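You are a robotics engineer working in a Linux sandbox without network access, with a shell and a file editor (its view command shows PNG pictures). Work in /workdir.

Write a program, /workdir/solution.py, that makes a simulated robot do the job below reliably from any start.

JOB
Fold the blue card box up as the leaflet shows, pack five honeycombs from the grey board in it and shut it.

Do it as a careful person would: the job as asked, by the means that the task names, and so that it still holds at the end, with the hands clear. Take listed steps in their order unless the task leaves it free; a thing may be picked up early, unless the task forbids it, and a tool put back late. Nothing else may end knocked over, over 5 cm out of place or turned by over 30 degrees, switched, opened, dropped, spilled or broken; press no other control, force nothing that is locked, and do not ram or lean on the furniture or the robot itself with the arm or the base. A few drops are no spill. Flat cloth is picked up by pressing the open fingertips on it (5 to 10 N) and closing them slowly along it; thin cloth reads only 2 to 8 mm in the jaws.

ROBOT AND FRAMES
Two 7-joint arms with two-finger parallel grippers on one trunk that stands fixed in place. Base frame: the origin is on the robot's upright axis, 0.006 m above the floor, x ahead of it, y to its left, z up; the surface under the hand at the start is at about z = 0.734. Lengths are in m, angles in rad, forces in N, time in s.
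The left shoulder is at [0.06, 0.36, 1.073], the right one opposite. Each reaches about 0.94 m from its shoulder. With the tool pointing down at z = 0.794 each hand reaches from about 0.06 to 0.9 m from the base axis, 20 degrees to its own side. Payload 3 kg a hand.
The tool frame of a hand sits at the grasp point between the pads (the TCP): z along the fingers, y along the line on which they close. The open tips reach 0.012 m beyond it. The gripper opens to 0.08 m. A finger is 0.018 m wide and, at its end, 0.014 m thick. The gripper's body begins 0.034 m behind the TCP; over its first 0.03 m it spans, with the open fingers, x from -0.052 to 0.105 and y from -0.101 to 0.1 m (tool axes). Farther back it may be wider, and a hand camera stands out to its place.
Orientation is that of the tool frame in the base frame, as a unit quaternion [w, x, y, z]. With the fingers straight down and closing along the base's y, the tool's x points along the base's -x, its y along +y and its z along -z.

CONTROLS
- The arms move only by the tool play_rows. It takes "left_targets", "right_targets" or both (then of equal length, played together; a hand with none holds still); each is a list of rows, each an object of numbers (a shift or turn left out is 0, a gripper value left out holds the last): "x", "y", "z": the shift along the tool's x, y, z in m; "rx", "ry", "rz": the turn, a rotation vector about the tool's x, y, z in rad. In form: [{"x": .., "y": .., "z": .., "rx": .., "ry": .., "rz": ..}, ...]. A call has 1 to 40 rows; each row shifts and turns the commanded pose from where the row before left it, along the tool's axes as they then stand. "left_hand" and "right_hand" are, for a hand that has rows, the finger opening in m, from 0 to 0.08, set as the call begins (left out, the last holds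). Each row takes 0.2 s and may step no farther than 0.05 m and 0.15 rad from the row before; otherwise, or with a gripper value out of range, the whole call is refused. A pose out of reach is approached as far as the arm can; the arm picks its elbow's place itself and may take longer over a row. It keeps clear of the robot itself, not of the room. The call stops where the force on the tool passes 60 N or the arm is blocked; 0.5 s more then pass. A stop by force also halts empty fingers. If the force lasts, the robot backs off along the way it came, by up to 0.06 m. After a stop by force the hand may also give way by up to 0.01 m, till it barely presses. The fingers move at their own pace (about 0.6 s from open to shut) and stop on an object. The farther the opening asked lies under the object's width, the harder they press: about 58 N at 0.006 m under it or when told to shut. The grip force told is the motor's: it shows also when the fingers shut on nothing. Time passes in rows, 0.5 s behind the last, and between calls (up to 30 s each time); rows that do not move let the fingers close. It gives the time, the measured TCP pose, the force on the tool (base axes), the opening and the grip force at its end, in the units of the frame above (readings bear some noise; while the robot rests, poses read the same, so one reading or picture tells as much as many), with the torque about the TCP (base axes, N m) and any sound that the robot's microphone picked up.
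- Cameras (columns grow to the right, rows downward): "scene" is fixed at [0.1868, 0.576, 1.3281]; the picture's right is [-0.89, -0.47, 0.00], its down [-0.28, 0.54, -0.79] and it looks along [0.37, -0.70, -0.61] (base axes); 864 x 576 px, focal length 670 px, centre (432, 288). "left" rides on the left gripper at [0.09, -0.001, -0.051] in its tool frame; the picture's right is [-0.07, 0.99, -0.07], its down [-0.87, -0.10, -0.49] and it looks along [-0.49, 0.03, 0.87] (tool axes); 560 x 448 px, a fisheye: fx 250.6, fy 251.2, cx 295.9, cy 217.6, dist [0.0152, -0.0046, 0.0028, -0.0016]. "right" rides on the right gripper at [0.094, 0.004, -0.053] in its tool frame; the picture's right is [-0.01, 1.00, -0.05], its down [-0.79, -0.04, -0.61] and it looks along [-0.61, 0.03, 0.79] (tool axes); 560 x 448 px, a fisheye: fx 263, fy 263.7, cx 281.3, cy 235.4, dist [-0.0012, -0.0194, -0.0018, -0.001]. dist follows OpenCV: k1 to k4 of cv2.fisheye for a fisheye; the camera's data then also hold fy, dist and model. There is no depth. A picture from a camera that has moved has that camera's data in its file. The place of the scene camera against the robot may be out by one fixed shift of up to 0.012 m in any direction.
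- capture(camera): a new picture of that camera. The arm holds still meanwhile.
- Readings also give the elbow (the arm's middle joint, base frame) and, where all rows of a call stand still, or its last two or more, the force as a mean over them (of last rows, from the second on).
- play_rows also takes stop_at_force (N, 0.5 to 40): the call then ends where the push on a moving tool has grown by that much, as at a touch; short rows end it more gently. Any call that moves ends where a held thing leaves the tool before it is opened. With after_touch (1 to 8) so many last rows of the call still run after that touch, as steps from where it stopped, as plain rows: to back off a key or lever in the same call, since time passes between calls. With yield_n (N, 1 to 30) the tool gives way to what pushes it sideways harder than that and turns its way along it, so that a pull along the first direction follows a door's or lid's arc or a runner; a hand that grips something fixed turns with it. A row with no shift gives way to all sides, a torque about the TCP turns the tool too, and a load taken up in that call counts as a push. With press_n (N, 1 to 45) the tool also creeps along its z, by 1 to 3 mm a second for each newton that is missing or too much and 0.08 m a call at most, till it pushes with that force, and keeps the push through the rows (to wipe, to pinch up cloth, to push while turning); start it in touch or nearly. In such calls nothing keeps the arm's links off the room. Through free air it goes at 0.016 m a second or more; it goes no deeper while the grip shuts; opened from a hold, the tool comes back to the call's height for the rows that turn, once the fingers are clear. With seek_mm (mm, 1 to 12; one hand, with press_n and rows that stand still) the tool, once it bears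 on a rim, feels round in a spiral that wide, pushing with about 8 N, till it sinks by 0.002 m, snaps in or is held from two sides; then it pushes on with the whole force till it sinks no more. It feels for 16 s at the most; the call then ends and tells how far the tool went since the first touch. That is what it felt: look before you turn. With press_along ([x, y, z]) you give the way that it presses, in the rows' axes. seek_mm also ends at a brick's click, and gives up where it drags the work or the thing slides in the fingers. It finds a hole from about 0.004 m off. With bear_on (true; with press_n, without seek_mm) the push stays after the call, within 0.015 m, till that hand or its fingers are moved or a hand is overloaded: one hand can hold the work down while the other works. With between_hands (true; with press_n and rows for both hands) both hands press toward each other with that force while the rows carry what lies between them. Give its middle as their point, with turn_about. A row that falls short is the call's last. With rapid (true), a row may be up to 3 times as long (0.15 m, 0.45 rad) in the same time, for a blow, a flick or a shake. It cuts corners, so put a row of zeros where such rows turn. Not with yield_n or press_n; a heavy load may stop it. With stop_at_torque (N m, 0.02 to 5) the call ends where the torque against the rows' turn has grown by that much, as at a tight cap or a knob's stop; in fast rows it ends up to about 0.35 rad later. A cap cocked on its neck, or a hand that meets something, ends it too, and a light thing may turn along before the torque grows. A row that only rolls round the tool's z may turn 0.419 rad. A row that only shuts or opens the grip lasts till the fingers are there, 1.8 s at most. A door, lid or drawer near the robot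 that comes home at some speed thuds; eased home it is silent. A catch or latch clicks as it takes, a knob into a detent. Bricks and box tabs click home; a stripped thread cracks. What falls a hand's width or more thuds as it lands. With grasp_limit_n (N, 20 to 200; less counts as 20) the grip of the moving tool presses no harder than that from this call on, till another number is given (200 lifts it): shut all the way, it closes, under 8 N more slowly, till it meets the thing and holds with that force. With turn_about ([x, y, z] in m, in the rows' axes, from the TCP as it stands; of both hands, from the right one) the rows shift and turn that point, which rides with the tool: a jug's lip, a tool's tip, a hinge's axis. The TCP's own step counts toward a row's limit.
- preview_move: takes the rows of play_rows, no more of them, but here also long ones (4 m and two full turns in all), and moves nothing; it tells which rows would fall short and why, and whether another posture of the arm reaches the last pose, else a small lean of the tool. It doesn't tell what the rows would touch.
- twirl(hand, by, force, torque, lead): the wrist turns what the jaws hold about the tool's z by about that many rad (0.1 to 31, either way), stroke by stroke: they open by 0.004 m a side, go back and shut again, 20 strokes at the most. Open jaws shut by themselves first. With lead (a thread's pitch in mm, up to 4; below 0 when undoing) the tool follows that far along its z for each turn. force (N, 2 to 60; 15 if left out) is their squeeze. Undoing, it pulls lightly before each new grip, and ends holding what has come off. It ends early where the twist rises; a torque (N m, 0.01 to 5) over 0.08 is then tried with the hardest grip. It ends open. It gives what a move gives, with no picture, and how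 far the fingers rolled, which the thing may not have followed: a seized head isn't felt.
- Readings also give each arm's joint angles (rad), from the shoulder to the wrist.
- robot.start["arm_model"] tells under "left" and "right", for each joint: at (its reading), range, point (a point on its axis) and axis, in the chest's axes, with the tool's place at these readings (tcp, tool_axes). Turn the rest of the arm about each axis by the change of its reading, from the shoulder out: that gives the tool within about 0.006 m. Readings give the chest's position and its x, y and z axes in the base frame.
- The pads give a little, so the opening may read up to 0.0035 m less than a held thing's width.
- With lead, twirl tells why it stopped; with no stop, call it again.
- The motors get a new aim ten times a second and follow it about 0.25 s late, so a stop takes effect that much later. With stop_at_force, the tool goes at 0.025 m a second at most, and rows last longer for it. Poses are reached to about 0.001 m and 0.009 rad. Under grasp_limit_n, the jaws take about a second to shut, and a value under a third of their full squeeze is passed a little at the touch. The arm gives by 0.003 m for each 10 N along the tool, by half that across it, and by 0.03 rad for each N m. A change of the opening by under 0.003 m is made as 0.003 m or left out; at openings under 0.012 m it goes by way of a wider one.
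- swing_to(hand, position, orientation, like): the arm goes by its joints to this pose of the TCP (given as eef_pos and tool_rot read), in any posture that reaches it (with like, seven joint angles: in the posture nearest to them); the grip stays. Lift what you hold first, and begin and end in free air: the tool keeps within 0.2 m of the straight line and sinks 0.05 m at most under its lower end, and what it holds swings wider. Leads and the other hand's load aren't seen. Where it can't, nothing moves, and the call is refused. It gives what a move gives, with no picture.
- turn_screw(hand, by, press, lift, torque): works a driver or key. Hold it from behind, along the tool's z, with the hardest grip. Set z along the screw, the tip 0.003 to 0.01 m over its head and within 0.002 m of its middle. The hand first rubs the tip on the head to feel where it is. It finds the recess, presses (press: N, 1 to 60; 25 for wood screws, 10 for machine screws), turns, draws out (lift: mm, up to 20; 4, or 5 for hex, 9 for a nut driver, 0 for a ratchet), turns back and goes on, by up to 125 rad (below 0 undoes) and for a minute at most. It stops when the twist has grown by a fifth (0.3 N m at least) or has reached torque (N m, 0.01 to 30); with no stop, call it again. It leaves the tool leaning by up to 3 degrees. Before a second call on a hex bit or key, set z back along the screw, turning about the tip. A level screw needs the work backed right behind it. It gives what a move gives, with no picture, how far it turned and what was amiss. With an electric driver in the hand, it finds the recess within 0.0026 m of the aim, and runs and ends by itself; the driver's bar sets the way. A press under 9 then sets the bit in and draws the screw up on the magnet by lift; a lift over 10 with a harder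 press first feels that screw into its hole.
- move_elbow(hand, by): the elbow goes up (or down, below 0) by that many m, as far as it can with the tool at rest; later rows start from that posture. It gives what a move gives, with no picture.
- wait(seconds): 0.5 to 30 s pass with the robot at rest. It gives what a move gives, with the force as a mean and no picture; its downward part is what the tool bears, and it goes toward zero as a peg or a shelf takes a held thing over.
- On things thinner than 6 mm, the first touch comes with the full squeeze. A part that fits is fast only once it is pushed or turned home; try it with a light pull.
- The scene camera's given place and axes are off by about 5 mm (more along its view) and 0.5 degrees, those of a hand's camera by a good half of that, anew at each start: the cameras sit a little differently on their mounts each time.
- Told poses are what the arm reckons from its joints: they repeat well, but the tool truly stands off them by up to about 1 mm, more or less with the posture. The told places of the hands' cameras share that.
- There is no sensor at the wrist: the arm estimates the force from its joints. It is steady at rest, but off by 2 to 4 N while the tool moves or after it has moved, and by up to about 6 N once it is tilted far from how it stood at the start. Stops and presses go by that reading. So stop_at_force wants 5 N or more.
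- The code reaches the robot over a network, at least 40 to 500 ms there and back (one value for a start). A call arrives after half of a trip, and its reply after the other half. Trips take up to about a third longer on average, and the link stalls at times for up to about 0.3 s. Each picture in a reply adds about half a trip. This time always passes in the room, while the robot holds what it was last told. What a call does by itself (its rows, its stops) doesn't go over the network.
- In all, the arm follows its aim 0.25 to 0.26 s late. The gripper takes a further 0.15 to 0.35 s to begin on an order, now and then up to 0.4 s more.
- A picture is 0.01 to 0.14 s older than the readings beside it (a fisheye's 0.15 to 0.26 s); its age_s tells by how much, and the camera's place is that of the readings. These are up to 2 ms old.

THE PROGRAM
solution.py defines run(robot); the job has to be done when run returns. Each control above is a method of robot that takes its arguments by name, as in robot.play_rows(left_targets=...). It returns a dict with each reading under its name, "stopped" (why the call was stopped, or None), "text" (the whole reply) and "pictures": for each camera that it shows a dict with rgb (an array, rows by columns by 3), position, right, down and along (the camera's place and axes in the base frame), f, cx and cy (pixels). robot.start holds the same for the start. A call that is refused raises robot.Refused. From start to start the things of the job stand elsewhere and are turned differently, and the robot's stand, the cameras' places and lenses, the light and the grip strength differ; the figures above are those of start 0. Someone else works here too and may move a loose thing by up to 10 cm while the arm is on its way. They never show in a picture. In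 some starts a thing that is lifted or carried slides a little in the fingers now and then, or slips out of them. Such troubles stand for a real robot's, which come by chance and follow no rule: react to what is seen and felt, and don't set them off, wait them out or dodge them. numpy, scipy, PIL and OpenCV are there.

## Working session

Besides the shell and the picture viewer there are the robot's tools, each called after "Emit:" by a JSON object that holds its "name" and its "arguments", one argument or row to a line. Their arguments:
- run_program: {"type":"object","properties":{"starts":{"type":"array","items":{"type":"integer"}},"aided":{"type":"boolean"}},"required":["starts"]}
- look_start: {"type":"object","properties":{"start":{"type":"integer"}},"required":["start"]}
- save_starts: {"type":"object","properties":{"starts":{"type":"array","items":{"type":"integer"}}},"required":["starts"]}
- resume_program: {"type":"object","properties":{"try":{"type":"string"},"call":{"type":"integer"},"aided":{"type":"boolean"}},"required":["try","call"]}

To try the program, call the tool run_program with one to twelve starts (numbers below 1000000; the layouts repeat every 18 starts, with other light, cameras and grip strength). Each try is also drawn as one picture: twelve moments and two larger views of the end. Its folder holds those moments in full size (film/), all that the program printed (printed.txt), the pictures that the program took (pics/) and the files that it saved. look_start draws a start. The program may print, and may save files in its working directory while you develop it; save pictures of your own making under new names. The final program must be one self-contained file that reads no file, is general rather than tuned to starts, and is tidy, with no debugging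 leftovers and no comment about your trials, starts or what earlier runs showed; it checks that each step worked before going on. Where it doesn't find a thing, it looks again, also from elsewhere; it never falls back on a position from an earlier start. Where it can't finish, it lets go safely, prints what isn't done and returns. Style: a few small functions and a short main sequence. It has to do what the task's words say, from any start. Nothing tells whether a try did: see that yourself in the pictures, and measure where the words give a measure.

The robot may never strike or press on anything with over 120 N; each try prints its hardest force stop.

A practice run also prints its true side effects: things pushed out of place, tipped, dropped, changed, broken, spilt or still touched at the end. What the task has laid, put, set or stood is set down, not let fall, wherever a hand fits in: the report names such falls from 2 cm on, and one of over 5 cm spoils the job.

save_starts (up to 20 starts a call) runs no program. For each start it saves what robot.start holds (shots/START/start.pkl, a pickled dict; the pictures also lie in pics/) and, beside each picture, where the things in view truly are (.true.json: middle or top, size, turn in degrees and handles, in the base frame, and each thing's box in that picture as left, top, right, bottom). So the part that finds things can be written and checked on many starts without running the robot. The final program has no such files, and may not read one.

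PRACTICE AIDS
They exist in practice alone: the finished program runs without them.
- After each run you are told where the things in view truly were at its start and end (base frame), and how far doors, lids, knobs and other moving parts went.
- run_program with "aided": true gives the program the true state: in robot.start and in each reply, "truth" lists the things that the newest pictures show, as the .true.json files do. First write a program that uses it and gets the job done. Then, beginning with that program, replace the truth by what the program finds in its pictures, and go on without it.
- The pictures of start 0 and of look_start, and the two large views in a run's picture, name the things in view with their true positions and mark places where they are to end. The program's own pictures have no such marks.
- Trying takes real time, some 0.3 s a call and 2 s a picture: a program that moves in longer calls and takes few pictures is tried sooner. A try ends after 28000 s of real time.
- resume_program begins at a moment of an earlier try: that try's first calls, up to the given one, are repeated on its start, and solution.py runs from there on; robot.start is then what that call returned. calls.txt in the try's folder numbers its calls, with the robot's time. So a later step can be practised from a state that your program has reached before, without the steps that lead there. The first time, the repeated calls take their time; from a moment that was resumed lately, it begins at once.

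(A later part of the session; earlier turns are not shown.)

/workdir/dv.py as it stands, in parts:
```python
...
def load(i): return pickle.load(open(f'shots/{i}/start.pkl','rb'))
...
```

Emit:
{"name": "run_program", "arguments": {
  "starts": [11,7,35,48],
  "aided": true
}}

```text
start 11: the program ran to its end; ended at 40 s after 25 calls; force stops 0; side effects: the hand isn't clear of cake box; picture: runs/016_start11/film.png
truly, at the start (base frame, m): blue card box middle [0.438, 0.039, 0.744], turned -85.0 degrees; honeycomb middle [0.52, -0.158, 0.771], turned -161.0 degrees; blue card box inside top [0.44, 0.039, 0.746], turned -85.0 degrees; honeycomb middle [0.473, -0.211, 0.771], turned -80.0 degrees; honeycomb middle [0.615, -0.244, 0.771], turned -127.0 degrees; honeycomb middle [0.526, -0.228, 0.771], turned -164.0 degrees; honeycomb middle [0.57, -0.295, 0.771], turned 159.0 degrees; blue card box left back ear middle [0.528, 0.15, 0.744], turned to 0.0 degrees (shut 90.0, open 0.0); blue card box back wall middle [0.537, 0.047, 0.744], turned to -0.0 degrees (shut 90.0, open 0.0); blue card box left lid wing middle [0.626, 0.148, 0.744], turned to 0.0 degrees (shut 90.0, open 0.0); blue card box lid middle [0.631, 0.054, 0.744], turned to 0.0 degrees (shut 90.0, open 0.0); blue card box left side middle [0.43, 0.142, 0.744], turned to 0.0 degrees (shut 90.0, open 0.0); blue card box right back ear middle [0.545, -0.057, 0.744], turned to 0.0 degrees (shut 90.0, open 0.0); blue card box right lid wing middle [0.641, -0.039, 0.744], turned to 0.0 degrees (shut 90.0, open 0.0); blue card box lid flap middle [0.72, 0.061, 0.744], turned to 0.0 degrees (shut 90.0, open 0.0); blue card box right side middle [0.447, -0.065, 0.744],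 turned to 0.0 degrees (shut 90.0, open 0.0)
truly, at the end (base frame, m): blue card box middle [0.445, 0.047, 0.744], turned -87.0 degrees; honeycomb middle [0.52, -0.158, 0.771], turned -161.0 degrees; blue card box inside top [0.447, 0.047, 0.746], turned -87.0 degrees; honeycomb middle [0.473, -0.211, 0.771], turned -80.0 degrees; honeycomb middle [0.615, -0.244, 0.771], turned -127.0 degrees; honeycomb middle [0.526, -0.228, 0.771], turned -164.0 degrees; honeycomb middle [0.57, -0.295, 0.771], turned 159.0 degrees; blue card box back wall middle [0.544, 0.052, 0.744], turned to 0.0 degrees (shut 90.0, open 0.0); blue card box right side middle [0.45, -0.057, 0.744], turned to 0.0 degrees (shut 90.0, open 0.0); blue card box left side middle [0.44, 0.151, 0.744], turned to 0.1 degrees (shut 90.0, open 0.0); blue card box right back ear middle [0.549, -0.052, 0.744], turned to 0.0 degrees (shut 90.0, open 0.0); blue card box left back ear middle [0.539, 0.156, 0.744], turned to 0.1 degrees (shut 90.0, open 0.0); blue card box front wall middle [0.346, 0.042, 0.744], turned to 0.0 degrees (shut 90.0, open 0.0); blue card box lid middle [0.638, 0.056, 0.744], turned to -0.0 degrees (shut 90.0, open 0.0); blue card box wall top middle [0.32, 0.041, 0.744], turned to -0.0 degrees (shut 90.0, open 0.0); blue card box right front ear middle [0.349, -0.062, 0.744], turned to 0.0 degrees (shut 90.0, open 0.0)
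truly, parts that move: blue card box left back ear turns from 90 (shut) to 0 (open) degrees: 0 at the start, 0 to 0.1 on the way, 0.1 at the end; blue card box back wall turns from 90 (shut) to 0 (open) degrees: -0 at the start, -0 to -0 on the way, 0 at the end; blue card box left lid wing turns from 90 (shut) to 0 (open) degrees: 0 at the start, 0 to 0 on the way, 0 at the end; blue card box lid turns from 90 (shut) to 0 (open) degrees: 0 at the start, 0 to 0 on the way, -0 at the end; blue card box left side turns from 90 (shut) to 0 (open) degrees: 0 at the start, 0 to 0.1 on the way, 0.1 at the end; blue card box right back ear turns from 90 (shut) to 0 (open) degrees: 0 at the start, 0 to 0 on the way, 0 at the end; blue card box right lid wing turns from 90 (shut) to 0 (open) degrees: 0 at the start, 0 to 0 on the way, 0 at the end; blue card box lid flap turns from 90 (shut) to 0 (open) degrees: 0 at the start, 0 to 0 on the way, 0 at the end
0 0 3 [29. 30.] mu 0.56 | 0 0 8 [34.  30.1] mu 0.61 | 8 0 5 [32. 31.] mu 0.71 | 0 80 6 [23. 17.] mu 0.54 |  turn box [-5.8  2.4  0. ] -1 0  | F [ 0.6 -3.5 14. ] [ 0.2  1.4 -0.1]

start 7: the program ran to its end; ended at 36 s after 25 calls; force stops 0; side effects: the hand isn't clear of cake box; picture: runs/016_start7/film.png
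truly, at the start (base frame, m): blue card box middle [0.548, 0.087, 0.738], turned -98.0 degrees; honeycomb middle [0.594, -0.185, 0.764], turned -106.0 degrees; blue card box inside top [0.549, 0.087, 0.74], turned -98.0 degrees; honeycomb middle [0.64, -0.232, 0.764], turned -148.0 degrees; honeycomb middle [0.591, -0.26, 0.764], turned -140.0 degrees; honeycomb middle [0.563, -0.137, 0.764], turned -118.0 degrees; honeycomb middle [0.626, -0.103, 0.764], turned -133.0 degrees; blue card box front wall middle [0.449, 0.101, 0.738], turned to -0.0 degrees (shut 90.0, open 0.0); blue card box wall top middle [0.424, 0.104, 0.738], turned to -0.0 degrees (shut 90.0, open 0.0); blue card box inner wall middle [0.399, 0.108, 0.738], turned to 0.0 degrees (shut 90.0, open 0.0); blue card box right front ear middle [0.433, -0.002, 0.738], turned to -0.0 degrees (shut 90.0, open 0.0); blue card box right side middle [0.534, -0.016, 0.738], turned to 0.0 degrees (shut 90.0, open 0.0); blue card box left front ear middle [0.461, 0.204, 0.738], turned to -0.0 degrees (shut 90.0, open 0.0); blue card box left side middle [0.562, 0.19, 0.738], turned to 0.0 degrees (shut 90.0, open 0.0); blue card box back wall middle [0.646, 0.074, 0.738], turned to -0.0 degrees (shut 90.0, open 0.0); blue card box right back ear middle [0.631, -0.029, 0.738], turned to 0.0 degrees (shut 90.0, open 0.0)
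truly, at the end (base frame, m): blue card box middle [0.556, 0.105, 0.738], turned -100.0 degrees; honeycomb middle [0.594, -0.185, 0.764], turned -106.0 degrees; blue card box inside top [0.557, 0.105, 0.74], turned -100.0 degrees; honeycomb middle [0.64, -0.232, 0.764], turned -148.0 degrees; honeycomb middle [0.591, -0.26, 0.764], turned -140.0 degrees; honeycomb middle [0.563, -0.137, 0.764], turned -118.0 degrees; honeycomb middle [0.626, -0.103, 0.764], turned -133.0 degrees; blue card box back wall middle [0.654, 0.089, 0.738], turned to 0.0 degrees (shut 90.0, open 0.0); blue card box right side middle [0.539, 0.003, 0.738], turned to 0.1 degrees (shut 90.0, open 0.0); blue card box left side middle [0.573, 0.208, 0.738], turned to 0.1 degrees (shut 90.0, open 0.0); blue card box right back ear middle [0.636, -0.013, 0.738], turned to 0.1 degrees (shut 90.0, open 0.0); blue card box left back ear middle [0.67, 0.192, 0.738], turned to 0.1 degrees (shut 90.0, open 0.0); blue card box front wall middle [0.458, 0.122, 0.738], turned to 0.0 degrees (shut 90.0, open 0.0); blue card box lid middle [0.746, 0.073, 0.738], turned to -0.0 degrees (shut 90.0, open 0.0); blue card box wall top middle [0.432, 0.126, 0.738], turned to -0.0 degrees (shut 90.0, open 0.0); blue card box right front ear middle [0.438, 0.02, 0.738], turned to 0.0 degrees (shut 90.0, open 0.0)
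truly, parts that move: blue card box front wall turns from 90 (shut) to 0 (open) degrees: -0 at the start, -0 to -0 on the way, 0 at the end; blue card box wall top turns from 90 (shut) to 0 (open) degrees: -0 at the start, -0 to -0 on the way, -0 at the end; blue card box inner wall turns from 90 (shut) to 0 (open) degrees: 0 at the start, 0 to 0 on the way, 0 at the end; blue card box right front ear turns from 90 (shut) to 0 (open) degrees: -0 at the start, -0 to -0 on the way, 0 at the end; blue card box right side turns from 90 (shut) to 0 (open) degrees: 0 at the start, 0 to 0.1 on the way, 0.1 at the end; blue card box left front ear turns from 90 (shut) to 0 (open) degrees: -0 at the start, -0 to -0 on the way, 0 at the end; blue card box left side turns from 90 (shut) to 0 (open) degrees: 0 at the start, 0 to 0.1 on the way, 0.1 at the end; blue card box back wall turns from 90 (shut) to 0 (open) degrees: -0 at the start, -0 to -0 on the way, 0 at the end
0 0 3 [22. 14.] mu 0.75 | 0 0 8 [27.  23.1] mu 0.72 | 8 0 5 [28.1 24. ] mu 0.81 | 0 80 6 [11.   8.1] mu 0.5 |  turn box [-3.1  0.5  0. ] 0 0  | F [-0.5 -3.4 12.1] [-0.1  0.3 -0.7]

start 35: the program ran to its end; ended at 45 s after 25 calls; force stops 0; side effects: the hand isn't clear of cake box; picture: runs/016_start35/film.png
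truly, at the start (base frame, m): blue card box middle [0.546, 0.086, 0.743], turned -101.0 degrees; honeycomb middle [0.446, -0.258, 0.768], turned -116.0 degrees; blue card box inside top [0.547, 0.085, 0.744], turned -101.0 degrees; honeycomb middle [0.572, -0.174, 0.768], turned 22.0 degrees; honeycomb middle [0.502, -0.131, 0.768], turned 139.0 degrees; honeycomb middle [0.412, -0.213, 0.768], turned -94.0 degrees; honeycomb middle [0.495, -0.211, 0.768], turned -136.0 degrees; blue card box left side middle [0.565, 0.188, 0.743], turned to 0.0 degrees (shut 90.0, open 0.0); blue card box left front ear middle [0.465, 0.207, 0.743], turned to -0.0 degrees (shut 90.0, open 0.0); blue card box left back ear middle [0.662, 0.169, 0.743], turned to 0.0 degrees (shut 90.0, open 0.0); blue card box front wall middle [0.448, 0.104, 0.743], turned to -0.0 degrees (shut 90.0, open 0.0); blue card box back wall middle [0.643, 0.067, 0.743], turned to -0.0 degrees (shut 90.0, open 0.0); blue card box wall top middle [0.423, 0.109, 0.743], turned to -0.0 degrees (shut 90.0, open 0.0); blue card box inner wall middle [0.398, 0.113, 0.743], turned to 0.0 degrees (shut 90.0, open 0.0); blue card box right side middle [0.526, -0.017, 0.743], turned to 0.0 degrees (shut 90.0, open 0.0); blue card box left lid wing middle [0.756, 0.142, 0.743], turned to 0.0 degrees (shut 90.0, open 0.0)
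truly, at the end (base frame, m): blue card box middle [0.552, 0.092, 0.743], turned -102.0 degrees; honeycomb middle [0.446, -0.258, 0.768], turned -116.0 degrees; blue card box inside top [0.554, 0.092, 0.744], turned -102.0 degrees; honeycomb middle [0.572, -0.174, 0.768], turned 22.0 degrees; honeycomb middle [0.502, -0.131, 0.768], turned 139.0 degrees; honeycomb middle [0.412, -0.213, 0.768], turned -94.0 degrees; honeycomb middle [0.495, -0.211, 0.768], turned -136.0 degrees; blue card box back wall middle [0.649, 0.071, 0.743], turned to 0.0 degrees (shut 90.0, open 0.0); blue card box right side middle [0.53, -0.01, 0.743], turned to 0.1 degrees (shut 90.0, open 0.0); blue card box left side middle [0.575, 0.194, 0.743], turned to 0.2 degrees (shut 90.0, open 0.0); blue card box right back ear middle [0.626, -0.031, 0.743], turned to 0.2 degrees (shut 90.0, open 0.0); blue card box left back ear middle [0.671, 0.172, 0.743], turned to 0.3 degrees (shut 90.0, open 0.0); blue card box front wall middle [0.455, 0.113, 0.743], turned to 0.0 degrees (shut 90.0, open 0.0); blue card box lid middle [0.741, 0.051, 0.743], turned to -0.0 degrees (shut 90.0, open 0.0); blue card box wall top middle [0.43, 0.119, 0.743], turned to 0.0 degrees (shut 90.0, open 0.0); blue card box right front ear middle [0.431, 0.012, 0.743], turned to 0.0 degrees (shut 90.0, open 0.0)
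truly, parts that move: blue card box left side turns from 90 (shut) to 0 (open) degrees: 0 at the start, 0 to 0.2 on the way, 0.2 at the end; blue card box left front ear turns from 90 (shut) to 0 (open) degrees: -0 at the start, -0 to -0 on the way, 0 at the end; blue card box left back ear turns from 90 (shut) to 0 (open) degrees: 0 at the start, 0 to 0.3 on the way, 0.3 at the end; blue card box front wall turns from 90 (shut) to 0 (open) degrees: -0 at the start, -0 to -0 on the way, 0 at the end; blue card box back wall turns from 90 (shut) to 0 (open) degrees: -0 at the start, -0 to -0 on the way, 0 at the end; blue card box wall top turns from 90 (shut) to 0 (open) degrees: -0 at the start, -0 to -0 on the way, 0 at the end; blue card box inner wall turns from 90 (shut) to 0 (open) degrees: 0 at the start, 0 to 0 on the way, 0 at the end; blue card box right side turns from 90 (shut) to 0 (open) degrees: 0 at the start, 0 to 0.1 on the way, 0.1 at the end
0 0 3 [35. 35.] mu 0.49 | 0 0 8 [35. 30.] mu 0.4 | 8 0 5 [36. 34.] mu 0.53 | 0 80 6 [23.  21.1] mu 0.41 |  turn box [-3.3  1.4  0. ] -1 0  | F [ 1.3 -1.3 13. ] [ 0.5 -0.7 -0.3]

start 48: the program ran to its end; ended at 40 s after 25 calls; force stops 0; side effects: the hand isn't clear of cake box; picture: runs/016_start48/film.png
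truly, at the start (base frame, m): blue card box middle [0.539, 0.004, 0.749], turned -115.0 degrees; honeycomb middle [0.541, -0.218, 0.775], turned -80.0 degrees; blue card box inside top [0.54, 0.003, 0.75], turned -115.0 degrees; honeycomb middle [0.614, -0.287, 0.775], turned -58.0 degrees; honeycomb middle [0.494, -0.35, 0.775], turned -166.0 degrees; honeycomb middle [0.505, -0.298, 0.775], turned -133.0 degrees; honeycomb middle [0.459, -0.284, 0.775], turned 2.0 degrees; blue card box back wall middle [0.629, -0.039, 0.749], turned to -0.0 degrees (shut 90.0, open 0.0); blue card box right back ear middle [0.583, -0.133, 0.749], turned to 0.0 degrees (shut 90.0, open 0.0); blue card box left back ear middle [0.673, 0.055, 0.749], turned to 0.0 degrees (shut 90.0, open 0.0); blue card box right side middle [0.494, -0.09, 0.749], turned to 0.0 degrees (shut 90.0, open 0.0); blue card box left side middle [0.584, 0.098, 0.749], turned to 0.0 degrees (shut 90.0, open 0.0); blue card box lid middle [0.713, -0.079, 0.749], turned to 0.0 degrees (shut 90.0, open 0.0); blue card box front wall middle [0.449, 0.046, 0.749], turned to -0.0 degrees (shut 90.0, open 0.0); blue card box right lid wing middle [0.676, -0.166, 0.749], turned to 0.0 degrees (shut 90.0, open 0.0); blue card box left lid wing middle [0.756, 0.004, 0.749], turned to 0.0 degrees (shut 90.0, open 0.0)
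truly, at the end (base frame, m): blue card box middle [0.545, 0.006, 0.749], turned -119.0 degrees; honeycomb middle [0.541, -0.218, 0.775], turned -80.0 degrees; blue card box inside top [0.547, 0.005, 0.75], turned -119.0 degrees; honeycomb middle [0.614, -0.287, 0.775], turned -58.0 degrees; honeycomb middle [0.494, -0.35, 0.775], turned -166.0 degrees; honeycomb middle [0.505, -0.298, 0.775], turned -133.0 degrees; honeycomb middle [0.459, -0.284, 0.775], turned 2.0 degrees; blue card box back wall middle [0.633, -0.041, 0.749], turned to -0.0 degrees (shut 90.0, open 0.0); blue card box left side middle [0.595, 0.098, 0.749], turned to 0.0 degrees (shut 90.0, open 0.0); blue card box right side middle [0.496, -0.085, 0.749], turned to 0.0 degrees (shut 90.0, open 0.0); blue card box left back ear middle [0.682, 0.05, 0.749], turned to 0.0 degrees (shut 90.0, open 0.0); blue card box right back ear middle [0.582, -0.132, 0.749], turned to 0.0 degrees (shut 90.0, open 0.0); blue card box front wall middle [0.458, 0.054, 0.749], turned to 0.0 degrees (shut 90.0, open 0.0); blue card box lid middle [0.715, -0.086, 0.749], turned to 0.0 degrees (shut 90.0, open 0.0); blue card box wall top middle [0.435, 0.066, 0.749], turned to 0.0 degrees (shut 90.0, open 0.0); blue card box left front ear middle [0.506, 0.146, 0.749], turned to 0.0 degrees (shut 90.0, open 0.0)
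truly, parts that move: blue card box back wall turns from 90 (shut) to 0 (open) degrees: -0 at the start, -0 to -0 on the way, -0 at the end; blue card box right back ear turns from 90 (shut) to 0 (open) degrees: 0 at the start, 0 to 0 on the way, 0 at the end; blue card box left back ear turns from 90 (shut) to 0 (open) degrees: 0 at the start, 0 to 0 on the way, 0 at the end; blue card box right side turns from 90 (shut) to 0 (open) degrees: 0 at the start, 0 to 0 on the way, 0 at the end; blue card box left side turns from 90 (shut) to 0 (open) degrees: 0 at the start, 0 to 0 on the way, 0 at the end; blue card box lid turns from 90 (shut) to 0 (open) degrees: 0 at the start, 0 to 0 on the way, 0 at the end; blue card box front wall turns from 90 (shut) to 0 (open) degrees: -0 at the start, -0 to -0 on the way, 0 at the end; blue card box right lid wing turns from 90 (shut) to 0 (open) degrees: 0 at the start, 0 to 0 on the way, 0 at the end
0 0 3 [37. 37.] mu 0.51 | 0 0 8 [36.  34.1] mu 0.41 | 8 0 5 [38. 36.] mu 0.62 | 0 80 6 [28.  28.2] mu 0.51 |  turn box [-1.8  1.4  0. ] -2 0  | F [ 1.4  1.  10.9] [-0.   0.5 -1.3]
```

```bash
cd /workdir && ls && cat lib.py && cat steps.py
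```

```text
__pycache__
dv.py
geo.py
kin.py
lib.py
pics
runs
shots
show.py
solution.py
start0
steps.py
t1.py
t2.py
v
import numpy as np, cv2, pickle, kin
from scipy.spatial.transform import Rotation as Rot
np.set_printoptions(precision=1,suppress=True,linewidth=200)
HANDS=('left','right')
def pose(p,R=np.eye(3)):
    T=np.eye(4);T[:3,:3]=R;T[:3,3]=p;return T
def turn(axis,deg): return Rot.from_rotvec(np.radians(deg)*np.asarray(axis,float)).as_matrix()
def heading(deg): return np.array([np.cos(np.radians(deg)),np.sin(np.radians(deg)),0])
Z=np.array([0,0,1.])
def att(cam,lean=0,to=None):
    x=heading(cam);R=np.column_stack([x,np.cross(-Z,x),-Z])
    return turn(np.cross(Z,heading(cam if to is None else to)),lean)@R
def at(p,R,point=(0,0,12)):
    return pose(np.asarray(p,float)-R@np.asarray(point,float),R)
def blend(A,B,s):
    r=Rot.from_matrix(A[:3,:3].T@B[:3,:3]).as_rotvec()
    return pose(A[:3,3]*(1-s)+B[:3,3]*s,A[:3,:3]@Rot.from_rotvec(r*s).as_matrix())
def gap(A,B):
    return np.linalg.norm(A[:3,3]-B[:3,3]),Rot.from_matrix(A[:3,:3].T@B[:3,:3]).magnitude()
SH={'left side':'LS','right side':'RS','back wall':'BW','front wall':'FW','wall top':'WT','inner wall':'IW','lid':'LID','lid flap':'FLAP','left lid wing':'LW','right lid wing':'RW','left back ear':'LBE','right back ear':'RBE','left front ear':'LFE','right front ear':'RFE'}
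class Bot:
    """all in mm; poses are given in frame self.F"""
    def __init__(s,robot):
        s.robot=robot;s.r=dict(robot.start);s.F=np.eye(4);s.aim={h:s.meas(h) for h in HANDS};s.shots=[];s.arms={h:kin.Arm(s.r if 'arm_model' in s.r else pickle.load(open('/workdir/shots/11/start.pkl','rb')),h) for h in HANDS};s.log=[]
    def meas(s,h):
        return pose(np.array(s.r[h+'_eef_pos'])*1000,Rot.from_quat(s.r[h+'_tool_rot'],scalar_first=True).as_matrix())
    def now(s,h): return np.linalg.inv(s.F)@s.meas(h)
    def cmd(s,h): return np.linalg.inv(s.F)@s.aim[h]
    def force(s,h): return s.F[:3,:3].T@np.array(s.r[h+'_ft_force'])
    def sync(s,*hs):
        for h in hs or HANDS: s.aim[h]=s.meas(h)
    def go(s,paths,step=40,width={},ang=.14,**kw):
        paths={h:[s.aim[h]]+[s.F@T for T in np.reshape(p,(-1,4,4))] for h,p in paths.items()}
        n=max(map(len,paths.values()))
        for p in paths.values(): p+= [p[-1]]*(n-len(p))
        fine={h:[p[0]] for h,p in paths.items()}
        for i in range(n-1):
            k=max(int(np.ceil(max(d/step,a/ang,1e-3))) for d,a in (gap(p[i],p[i+1]) for p in paths.values()))
            for h,p in paths.items(): fine[h]+=[blend(p[i],p[i+1],(j+1)/k) for j in range(k)]
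        N=len(next(iter(fine.values())))-1
        for i in range(0,N,40):
            a=dict(kw)
            for h,p in fine.items():
                rows=[]
                for A,B in zip(p[i:i+40],p[i+1:i+41]):
                    D=np.linalg.inv(A)@B
                    rows.append(dict(zip(('x','y','z','rx','ry','rz'),map(float,np.r_[D[:3,3]/1000,Rot.from_matrix(D[:3,:3]).as_rotvec()]))))
                a[h+'_targets']=rows;s.aim[h]=B
                if h in width:a[h+'_hand']=width[h]/1000
            s.r=s.robot.play_rows(**a)
            ex={k:v for k,v in s.r.items() if not any(w in k for w in('eef','tool_rot','ft_force','torque','width','gripper_force','joint','elbow','chest','text','truth','pictures','stopped','mean force','still press','stops so far')) and k!='t'}
            if ex: print('  extra',ex)
            s.log.append((dict(s.r),dict(s.aim)));c=kin.clearance(s.arms,{h:s.r[h+'_joint angles'] for h in HANDS})
            if c[0]<20:print('  close',c)
            if s.r['stopped']:
                if 'as much as was asked' not in s.r['stopped']: print('  STOP',s.r['t'],s.r['stopped'][:110])
                s.sync(*paths);return False
        return True
    def shift(s,h,d,**kw): return s.go({h:pose(d)@s.cmd(h)},**kw)
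    def touch(s,h,depth=30,f=6):
        s.shift(h,[0,0,-depth],step=3,stop_at_force=f)
    def snap(s,*cams):
        for c in cams or ['scene']:
            r=s.robot.capture(camera=c);s.shots.append(r['pictures'][c]);s.truth=r.get('truth')
        return r['pictures'][c]
    def true_box(s):
        T={t['name'][14:]:t for t in s.truth if t['name'].startswith('blue')}
        b=T[''];c=np.array(b['centre'])*1000;yaw=b['yaw']
        return pose(c-[0,0,1.5],turn(Z,yaw)),{SH[k]:t['now'] for k,t in T.items() if 'now' in t},b['tilt']
    def tell(s,tag,*cams):
        s.snap(*cams);B,A,tilt=s.true_box();D=np.linalg.inv(s.F)@B
        print(len(s.shots)-1,tag,'box',D[:3,3],round(np.degrees(np.arctan2(D[1,0],D[0,0]))),tilt,' '.join(f'{k}={A[k]:.0f}' for k in SH.values() if abs(A.get(k,0))>.5),'| F',s.force('left'),s.force('right'))
    def frame(s,z=None):
        s.snap();s.shots.pop();s.F=s.true_box()[0]
        if z is not None:s.F[2,3]=z
    def done(s): pickle.dump(s.log,open('log.pkl','wb'));pickle.dump((s.shots,s.F),open('shots.pkl','wb'))
    def hold(s,h,n=15):
        d=s.aim[h][:3,:3].T@-Z
        s.go({h:[s.cmd(h)]*4},press_n=n,bear_on=True,press_along=list(map(float,d)));s.sync(h)
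    def A(s):
        s.truth=s.r['truth'];return s.true_box()[1]
    def frame(s,z=None):
        s.A();s.F=s.true_box()[0]
        if z is not None:s.F[2,3]=z
    def tell(s,tag,*cams):
        if cams:s.snap(*cams)
        A=s.A();B,A,tilt=s.true_box();D=np.linalg.inv(s.F)@B
        print(len(s.shots)-1 if cams else '',tag,'box',D[:3,3],round(np.degrees(np.arctan2(D[1,0],D[0,0]))),tilt,' '.join(f'{k}={A[k]:.0f}' for k in SH.values() if abs(A.get(k,0))>.5),'| F',s.force('left'),s.force('right'))
    def hold(s,h,n=15):
        d=np.array([60,360*(1 if h=='left' else -1),0])-s.aim[h][:3,3]*[1,1,0];d=.3*d/np.linalg.norm(d)-Z
        d=s.aim[h][:3,:3].T@d/np.linalg.norm(d)
        s.go({h:[s.cmd(h)]*4},press_n=n,bear_on=True,press_along=list(map(float,d)));s.sync(h)
    def wait(s,t): s.r=s.robot.wait(seconds=t)
    def dev(s,h): return s.now(h)[:3,3]-s.cmd(h)[:3,3]
from lib import *
H={-1:'left',1:'right'}
def out(s): return 270+90*s
def pin(b,s,n=28,p=(40,0)):
    h=H[s];R=att(out(s),12)
    b.go({h:[at([s*p[0],p[1],75],R),at([s*p[0],p[1],12],R)]},width={h:0},step=25)
    b.touch(h);b.hold(h,n);b.tell('pin');b.frame(b.F[2,3])
def unpin(b,s):
    h=H[s]
    b.shift(h,[0,0,20],step=8);print('unpin dev',b.dev(h));b.sync(h)
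    b.go({h:[pose([0,0,55])@b.cmd(h),at([s*130,0,80],att(out(s),10))]})
def side(b,s):
    h=H[s];P=np.array([0,14*s,12.]);Q=np.array([-9,0,12.])
    def arc(a):
        k=np.interp(a,[65,105],[0,1]);r=np.interp(a,[55,90],[41,34]);c,n=heading(a)[:2]
        return at([s*(81.5+r*c),0,r*n],att(270+90*s*k,np.interp(a,[10,60],[0,15]),out(s)),P*(1-k)+Q*k)
    b.go({h:[pose([10*s,0,75])@arc(0),pose([10*s,0,10])@arc(0)]},width={h:0})
    b.touch(h);b.F[2,3]+=b.now(h)[2,3]-12
    b.go({h:[pose([10*s,0,0])@arc(0),arc(0)]},step=3)
    b.go({h:[arc(a) for a in range(5,126,5)]},step=5);b.tell('side');b.wait(6)
    b.go({h:[at([s*100,0,36],att(out(s),15),Q),at([s*105,0,75],att(out(s),12),Q)]},step=12);b.tell('free')
def ear(b,s,e):
    h=H[s];R=att(out(s),8)
    def arc(a,z=22):
        c,n=heading(a)[:2];return at([s*(87-36*n),e*(73.3+36*c),z],R)
    b.go({h:[arc(-45,75),arc(-45)]},step=25)
    b.go({h:[arc(a) for a in range(-30,121,15)]},step=10);b.tell('ear');b.wait(4)
    b.go({h:[arc(100),arc(80,30),arc(80,75)]},step=15);b.tell('free')
```

```bash
cd /workdir && cat kin.py && cat dv.py && cat show.py && cat solution.py && ls runs
```

```text
import numpy as np
from scipy.spatial.transform import Rotation as Rot
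def skew(a): return np.array([[0,-a[2],a[1]],[a[2],0,-a[0]],[-a[1],a[0],0]])
class Arm:
    def __init__(s,start,h):
        s.h=h;m=start['arm_model'][h];c=np.array(start['chest position'])*1000
        s.q0=np.array(m['at']);s.lim=np.array(m['range']);s.p=np.array(m['point'])*1000+c
        s.a=np.array(m['axis']);s.a/=np.linalg.norm(s.a,axis=1)[:,None];s.K=[skew(a) for a in s.a]
        s.tcp=np.array(m['tcp'])*1000+c;s.R=Rot.from_matrix(np.array(m['tool_axes']).T).as_matrix()
    def fk(s,q):
        R=np.eye(3);t=np.zeros(3);P=[];A=[]
        for i in range(7):
            P.append(R@s.p[i]+t);A.append(R@s.a[i]);d=q[i]-s.q0[i];K=s.K[i]
            R=R@(np.eye(3)+np.sin(d)*K+(1-np.cos(d))*K@K);t=P[-1]-R@s.p[i]
        T=np.eye(4);T[:3,:3]=R@s.R;T[:3,3]=R@s.tcp+t
        return T,np.array(P),np.array(A)
    def ik(s,T,q,n=15):
        q=np.array(q,float)
        for _ in range(n):
            F,P,A=s.fk(q);e=np.r_[(T[:3,3]-F[:3,3])/1000,.3*Rot.from_matrix(T[:3,:3]@F[:3,:3].T).as_rotvec()]
            if np.linalg.norm(e)<1e-4:break
            J=np.vstack([np.cross(A,F[:3,3]-P).T/1000,.3*A.T])
            for _ in range(2):
                d=J.T@np.linalg.solve(J@J.T+1e-4*np.eye(6),e)
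                J[:,((q+d<s.lim[:,0])|(q+d>s.lim[:,1]))]=0
            q=np.clip(q+d*min(1,.3/max(abs(d).max(),1e-9)),*s.lim.T)
        return q,np.linalg.norm(e)*1000
    def balls(s,q):
        T,P,A=s.fk(q);w=P[4];y=A[5]*(-1 if s.h=='left' else 1);f=A[4]*np.sign(A[4]@(w-P[3]));t=lambda *p:(T@np.r_[p,1])[:3]
        C=[('upper',P[1],P[2],62),('elbow',P[3]-55*A[3],P[3]+55*A[3],60),('fore',w-384*f,w-215*f,58),('plate',w-190*f+55*y,w+90*y,38),('wrist',w-10*y,w+85*y,52),
           ('l6',w,t(0,0,-207),48),('l7',t(0,0,-250),t(0,0,-135),47),('bump',t(0,0,-125),t(0,62,-125),34),('hand',t(0,-74,-88),t(0,74,-88),33),('palm',t(0,-82,-55),t(0,82,-55),22),
           ('cam',t(30,0,-90),t(102,0,-62),24),('fing',t(0,-8,-25),t(0,8,-25),18),('tip',t(0,-5,1),t(0,5,1),11)]
        B=[];N=[]
        for n,a,b,r in C:
            for k in np.linspace(0,1,int(np.linalg.norm(a-b)/(.5*r))+2):B.append(np.r_[a+(b-a)*k,r]);N.append(n)
        return np.array(B),N
def clearance(arms,qs):
    (A,na),(B,nb)=[arms[h].balls(qs[h]) for h in ('left','right')]
    D=np.linalg.norm(A[:,None,:3]-B[None,:,:3],axis=2)-A[:,None,3]-B[None,:,3]
    i,j=np.unravel_index(D.argmin(),D.shape);return round(D[i,j]),na[i],nb[j]
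import json,numpy as np,pickle,cv2
def load(i): return pickle.load(open(f'shots/{i}/start.pkl','rb'))
def truth(i):
    T={}
    for c in ['scene','left','right']:
        for t in json.load(open(f'shots/{i}/pics/000_{c}.true.json'))['things']:
            T[(t['name'],tuple(t.get('centre',[0])))]=t
    return list(T.values())
def project(cam,P):
    P=np.asarray(P,float)
    q=(P-np.array(cam['position']))@np.array([cam['right'],cam['down'],cam['along']]).T
    if 'dist' in cam:
        r=np.hypot(q[...,0],q[...,1])+1e-12;th=np.arctan2(r,q[...,2]);k=cam['dist']
        s=th*(1+k[0]*th**2+k[1]*th**4+k[2]*th**6+k[3]*th**8)/r
    else: s=1/np.maximum(q[...,2],1e-6)
    return np.stack([cam['cx']+cam['f']*s*q[...,0],cam['cy']+cam.get('fy',cam['f'])*s*q[...,1]],-1)
def top(cam,x0,x1,y0,y1,z,res):
    X,Y=np.meshgrid(np.arange(x1,x0,-res),np.arange(y1,y0,-res),indexing='ij')
    uv=project(cam,np.stack([X,Y,X*0+z],-1)).astype(np.float32)
    return cv2.remap(np.asarray(cam['rgb']),uv[...,0],uv[...,1],cv2.INTER_LINEAR)
def save(n,im): cv2.imwrite('v/'+n+'.png',im[...,::-1] if im.ndim==3 else im)
def grid(ims,n):
    ims=list(ims)
    while len(ims)%n: ims.append(ims[0]*0)
    return np.vstack([np.hstack(ims[i:i+n]) for i in range(0,len(ims),n)])
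import sys,glob,os
from dv import *
run=sorted(glob.glob('runs/*'),key=os.path.getmtime)[-1]
S,F=pickle.load(open(run+'/shots.pkl','rb'))
idx=[int(a) for a in sys.argv[1:]] or range(len(S))
L=[];n=2 if len(idx)<=4 else 3 if len(idx)<=9 else 4
W=1320//n;H=W*4//5
for i in idx:
    c=S[i];im=c['rgb']
    if 'dist' not in c:
        p=F[:3,3]/1000+F[:3,1]*.03+[0,0,.05];u,v=project(c,p);r=c['f']*.21/np.linalg.norm(p-c['position']);k=W/2/r
        im=cv2.warpAffine(im,np.array([[k,0,W/2-k*u],[0,k,H/2-k*v]]),(W,H),flags=cv2.INTER_CUBIC)
    else: im=cv2.resize(im,(W,H),interpolation=cv2.INTER_CUBIC)
    im=(255*(im/255.)**.7).astype(np.uint8)
    cv2.putText(im,str(i),(5,20),0,.7,(255,0,255),2);L.append(im)
save('a',grid(L,n));print(run)
import sys;sys.path.insert(0,'/workdir')
from steps import *
def run(robot):
    b=Bot(robot);h='left'
    for lean,w,d in ((0,0,3),(0,0,8),(8,0,5),(0,80,6)):
        b.frame();R=att(270,lean,180)
        b.go({h:at([0,40,15],R)},width={h:w});b.touch(h);b.shift(h,[0,0,-d])
        D=b.F[:3,:3].T@[0,40,0];o=[];f=[]
        for k in (1,-1):
            c=b.A() and b.true_box()[0][:3,3];b.shift(h,k*D,step=8);b.A();o.append(np.linalg.norm(b.true_box()[0][:3,3]-c));f.append(np.array(b.r['left_ft_force']))
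        print(lean,w,d,np.array(o),'mu',round((f[1][1]-f[0][1])/(f[0][2]+f[1][2]),2),end=' | ')
        if w:
            b.go({h:b.cmd(h)@pose([0,0,0],turn(Z,15))},ang=.04);b.tell('turn')
        b.shift(h,[0,0,20])
002_start0
003_start17
004_start17
005_start17
006_start17
007_start17
008_start17
009_start17
010_start17
011_start17
012_start11
012_start12
012_start29
012_start35
012_start53
012_start7
013_start11
014_start11
015_start11
016_start11
016_start35
016_start48
016_start7
```

View /workdir/start0/pics/000_scene.png

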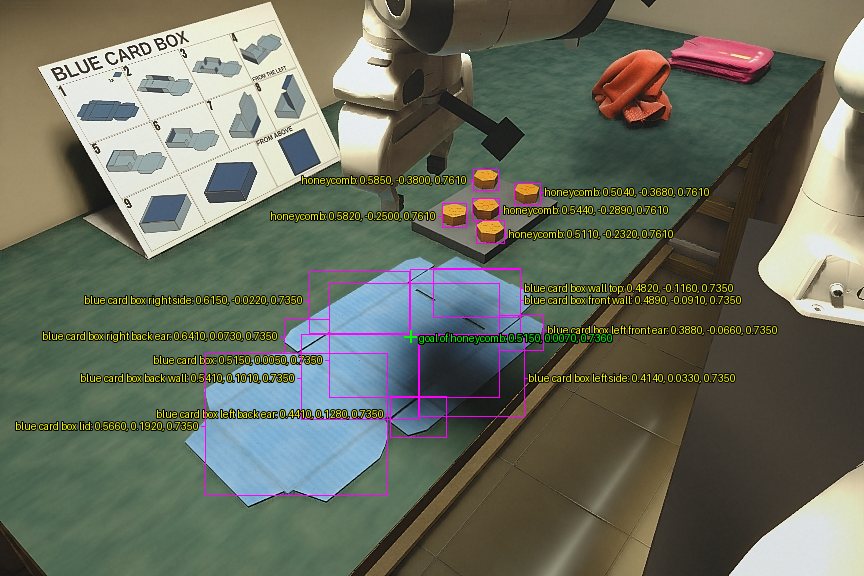

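```bash
cd /workdir && ls -la v pics | head -60; cat geo.py; cat t1.py; cat shots/11/pics/000_scene.true.json | python3 -c "
import json,sys
d=json.load(sys.stdin)
for k,v in d.items():
    if k!='things':print(k,v)
for t in d['things']:print(t)"
```

```text
pics:
total 8
drwxr-xr-x 2 agent agent 4096 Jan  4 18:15 .
drwxr-xr-x 8 agent agent 4096 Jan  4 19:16 ..

v:
total 3980
drwxr-xr-x 2 agent agent    4096 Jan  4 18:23 .
drwxr-xr-x 8 agent agent    4096 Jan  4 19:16 ..
-rw-r--r-- 1 agent agent 2239544 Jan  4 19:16 a.png
-rw-r--r-- 1 agent agent 1824236 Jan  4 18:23 b.png
import json,numpy as np,collections
A=collections.defaultdict(list)
for i in range(18):
    T={}
    for c in ['scene','left','right']:
        for t in json.load(open(f'shots/{i}/pics/000_{c}.true.json'))['things']:
            T[(t['name'],tuple(t.get('centre',[0])))]=t
    b=[t for t in T.values() if t['name']=='blue card box'][0]
    a=np.radians(b['yaw']);R=np.array([[np.cos(a),np.sin(a),0],[-np.sin(a),np.cos(a),0],[0,0,1]]);c=np.array(b['centre'])
    for t in T.values():
        if 'pivot' in t:
            A[t['name']].append(np.r_[R@(t['centre']-c),R@(t['pivot']-c),R@t['axis']/1000,np.array(t['shut_open'])/1000,t['now']/1000, R@(t.get('handles',[c])[0]-c)]*1000)
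        elif t['name'] not in('honeycomb','blue card box','blue card box inside'): print(i,t)
np.set_printoptions(precision=1,suppress=True,linewidth=200)
for k,v in A.items(): print(k[13:].ljust(18),len(v),np.mean(v,0), np.std(v,0).max())
from lib import *
from kin import *
from dv import load
d=load(11);arms={h:Arm(d,h) for h in HANDS}
def solve(h,T,q3=None):
    a=arms[h];q=a.q0.copy();T0=a.fk(q)[0]
    for k in np.linspace(0,1,20):q,e=a.ik(blend(T0,T,k),q)
    if q3 is not None:
        for _ in range(60): q[0]+=np.clip(q3-q[0],-.1,.1);q,e=a.ik(T,q)
    return q,e
def out(s): return 270+90*s
for c,yaw in (([438,39],-85),([500,0],-90),([480,250],-80)):
  F=pose(c+[742],turn(Z,yaw));print(c)
  for q1 in (None,0,-.5):
    o=[]
    for s,h,g in ((1,'right','left'),(-1,'left','right')):
        qh,_=solve(g,F@at([-s*40,0,3],att(out(-s),12)),q1)
        for e in (1,-1):
            r=[]
            for a in (45,90,120):
                cc,n=heading(a)[:2];q,err=solve(h,F@at([s*(87-36*n),e*(73.3+36*cc),22],att(out(s),8)),q1);r.append(clearance(arms,{h:q,g:qh}))
            o.append(min(r))
    print(q1,o,np.round(qh,2),np.round(q,2),round(err))
time_s 0.0
{'name': 'blue card box', 'centre': [0.438, 0.039, 0.744], 'size': [0.163, 0.153, 0.003], 'yaw': -85.0, 'tilt': 0, 'foot_top_z': [0.743, 0.746], 'box': [335, 300, 470, 432]}
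{'name': 'honeycomb', 'centre': [0.52, -0.158, 0.771], 'size': [0.034, 0.04, 0.019], 'yaw': -161.0, 'tilt': 0, 'foot_top_z': [0.761, 0.78], 'box': [499, 427, 525, 455]}
{'name': 'blue card box inside', 'top': [0.44, 0.039, 0.746], 'size': [0.136, 0.116], 'yaw': -85.0}
{'name': 'honeycomb', 'centre': [0.473, -0.211, 0.771], 'size': [0.034, 0.04, 0.019], 'yaw': -80.0, 'tilt': 0, 'foot_top_z': [0.761, 0.78], 'box': [491, 475, 518, 497]}
{'name': 'honeycomb', 'centre': [0.615, -0.244, 0.771], 'size': [0.034, 0.04, 0.019], 'yaw': -127.0, 'tilt': 0, 'foot_top_z': [0.761, 0.78], 'box': [583, 447, 612, 474]}
{'name': 'honeycomb', 'centre': [0.526, -0.228, 0.771], 'size': [0.034, 0.04, 0.019], 'yaw': -164.0, 'tilt': 0, 'foot_top_z': [0.761, 0.78], 'box': [528, 467, 555, 496]}
{'name': 'honeycomb', 'centre': [0.57, -0.295, 0.771], 'size': [0.034, 0.04, 0.019], 'yaw': 159.0, 'tilt': 0, 'foot_top_z': [0.761, 0.78], 'box': [579, 492, 608, 522]}
{'name': 'blue card box left back ear', 'centre': [0.528, 0.15, 0.744], 'handles': [[0.548, 0.143, 0.744]], 'moves': 'turns', 'axis': [0.08, -1.0, 0.0], 'pivot': [0.503, 0.149, 0.744], 'now': 0.0, 'shut_open': [90.0, 0.0], 'box': [398, 271, 436, 300]}
{'name': 'blue card box back wall', 'centre': [0.537, 0.047, 0.744], 'moves': 'turns', 'axis': [0.08, -1.0, 0.0], 'pivot': [0.515, 0.045, 0.744], 'now': -0.0, 'shut_open': [90.0, 0.0], 'box': [413, 286, 493, 377]}
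{'name': 'blue card box left lid wing', 'centre': [0.626, 0.148, 0.744], 'handles': [[0.635, 0.161, 0.744]], 'moves': 'turns', 'axis': [1.0, 0.08, 0.0], 'pivot': [0.625, 0.131, 0.744], 'now': 0.0, 'shut_open': [90.0, 0.0], 'box': [438, 244, 501, 286]}
{'name': 'blue card box lid', 'centre': [0.631, 0.054, 0.744], 'moves': 'turns', 'axis': [0.08, -1.0, 0.0], 'pivot': [0.559, 0.048, 0.744], 'now': 0.0, 'shut_open': [90.0, 0.0], 'box': [437, 246, 560, 360]}
{'name': 'blue card box left side', 'centre': [0.43, 0.142, 0.744], 'moves': 'turns', 'axis': [1.0, 0.08, 0.0], 'pivot': [0.432, 0.12, 0.744], 'now': 0.0, 'shut_open': [90.0, 0.0], 'box': [322, 281, 412, 348]}
{'name': 'blue card box right back ear', 'centre': [0.545, -0.057, 0.744], 'handles': [[0.564, -0.051, 0.744]], 'moves': 'turns', 'axis': [0.08, -1.0, 0.0], 'pivot': [0.52, -0.06, 0.744], 'now': 0.0, 'shut_open': [90.0, 0.0], 'box': [469, 363, 507, 400]}
{'name': 'blue card box right lid wing', 'centre': [0.641, -0.039, 0.744], 'handles': [[0.652, -0.05, 0.744]], 'moves': 'turns', 'axis': [-1.0, -0.08, 0.0], 'pivot': [0.637, -0.023, 0.744], 'now': 0.0, 'shut_open': [90.0, 0.0], 'box': [494, 316, 564, 364]}
{'name': 'blue card box lid flap', 'centre': [0.72, 0.061, 0.744], 'handles': [[0.731, 0.062, 0.744]], 'moves': 'turns', 'axis': [0.08, -1.0, 0.0], 'pivot': [0.702, 0.06, 0.744], 'now': 0.0, 'shut_open': [90.0, 0.0], 'box': [506, 243, 571, 312]}
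{'name': 'blue card box right side', 'centre': [0.447, -0.065, 0.744], 'moves': 'turns', 'axis': [-1.0, -0.08, 0.0], 'pivot': [0.445, -0.043, 0.744], 'now': 0.0, 'shut_open': [90.0, 0.0], 'box': [391, 379, 485, 455]}
```

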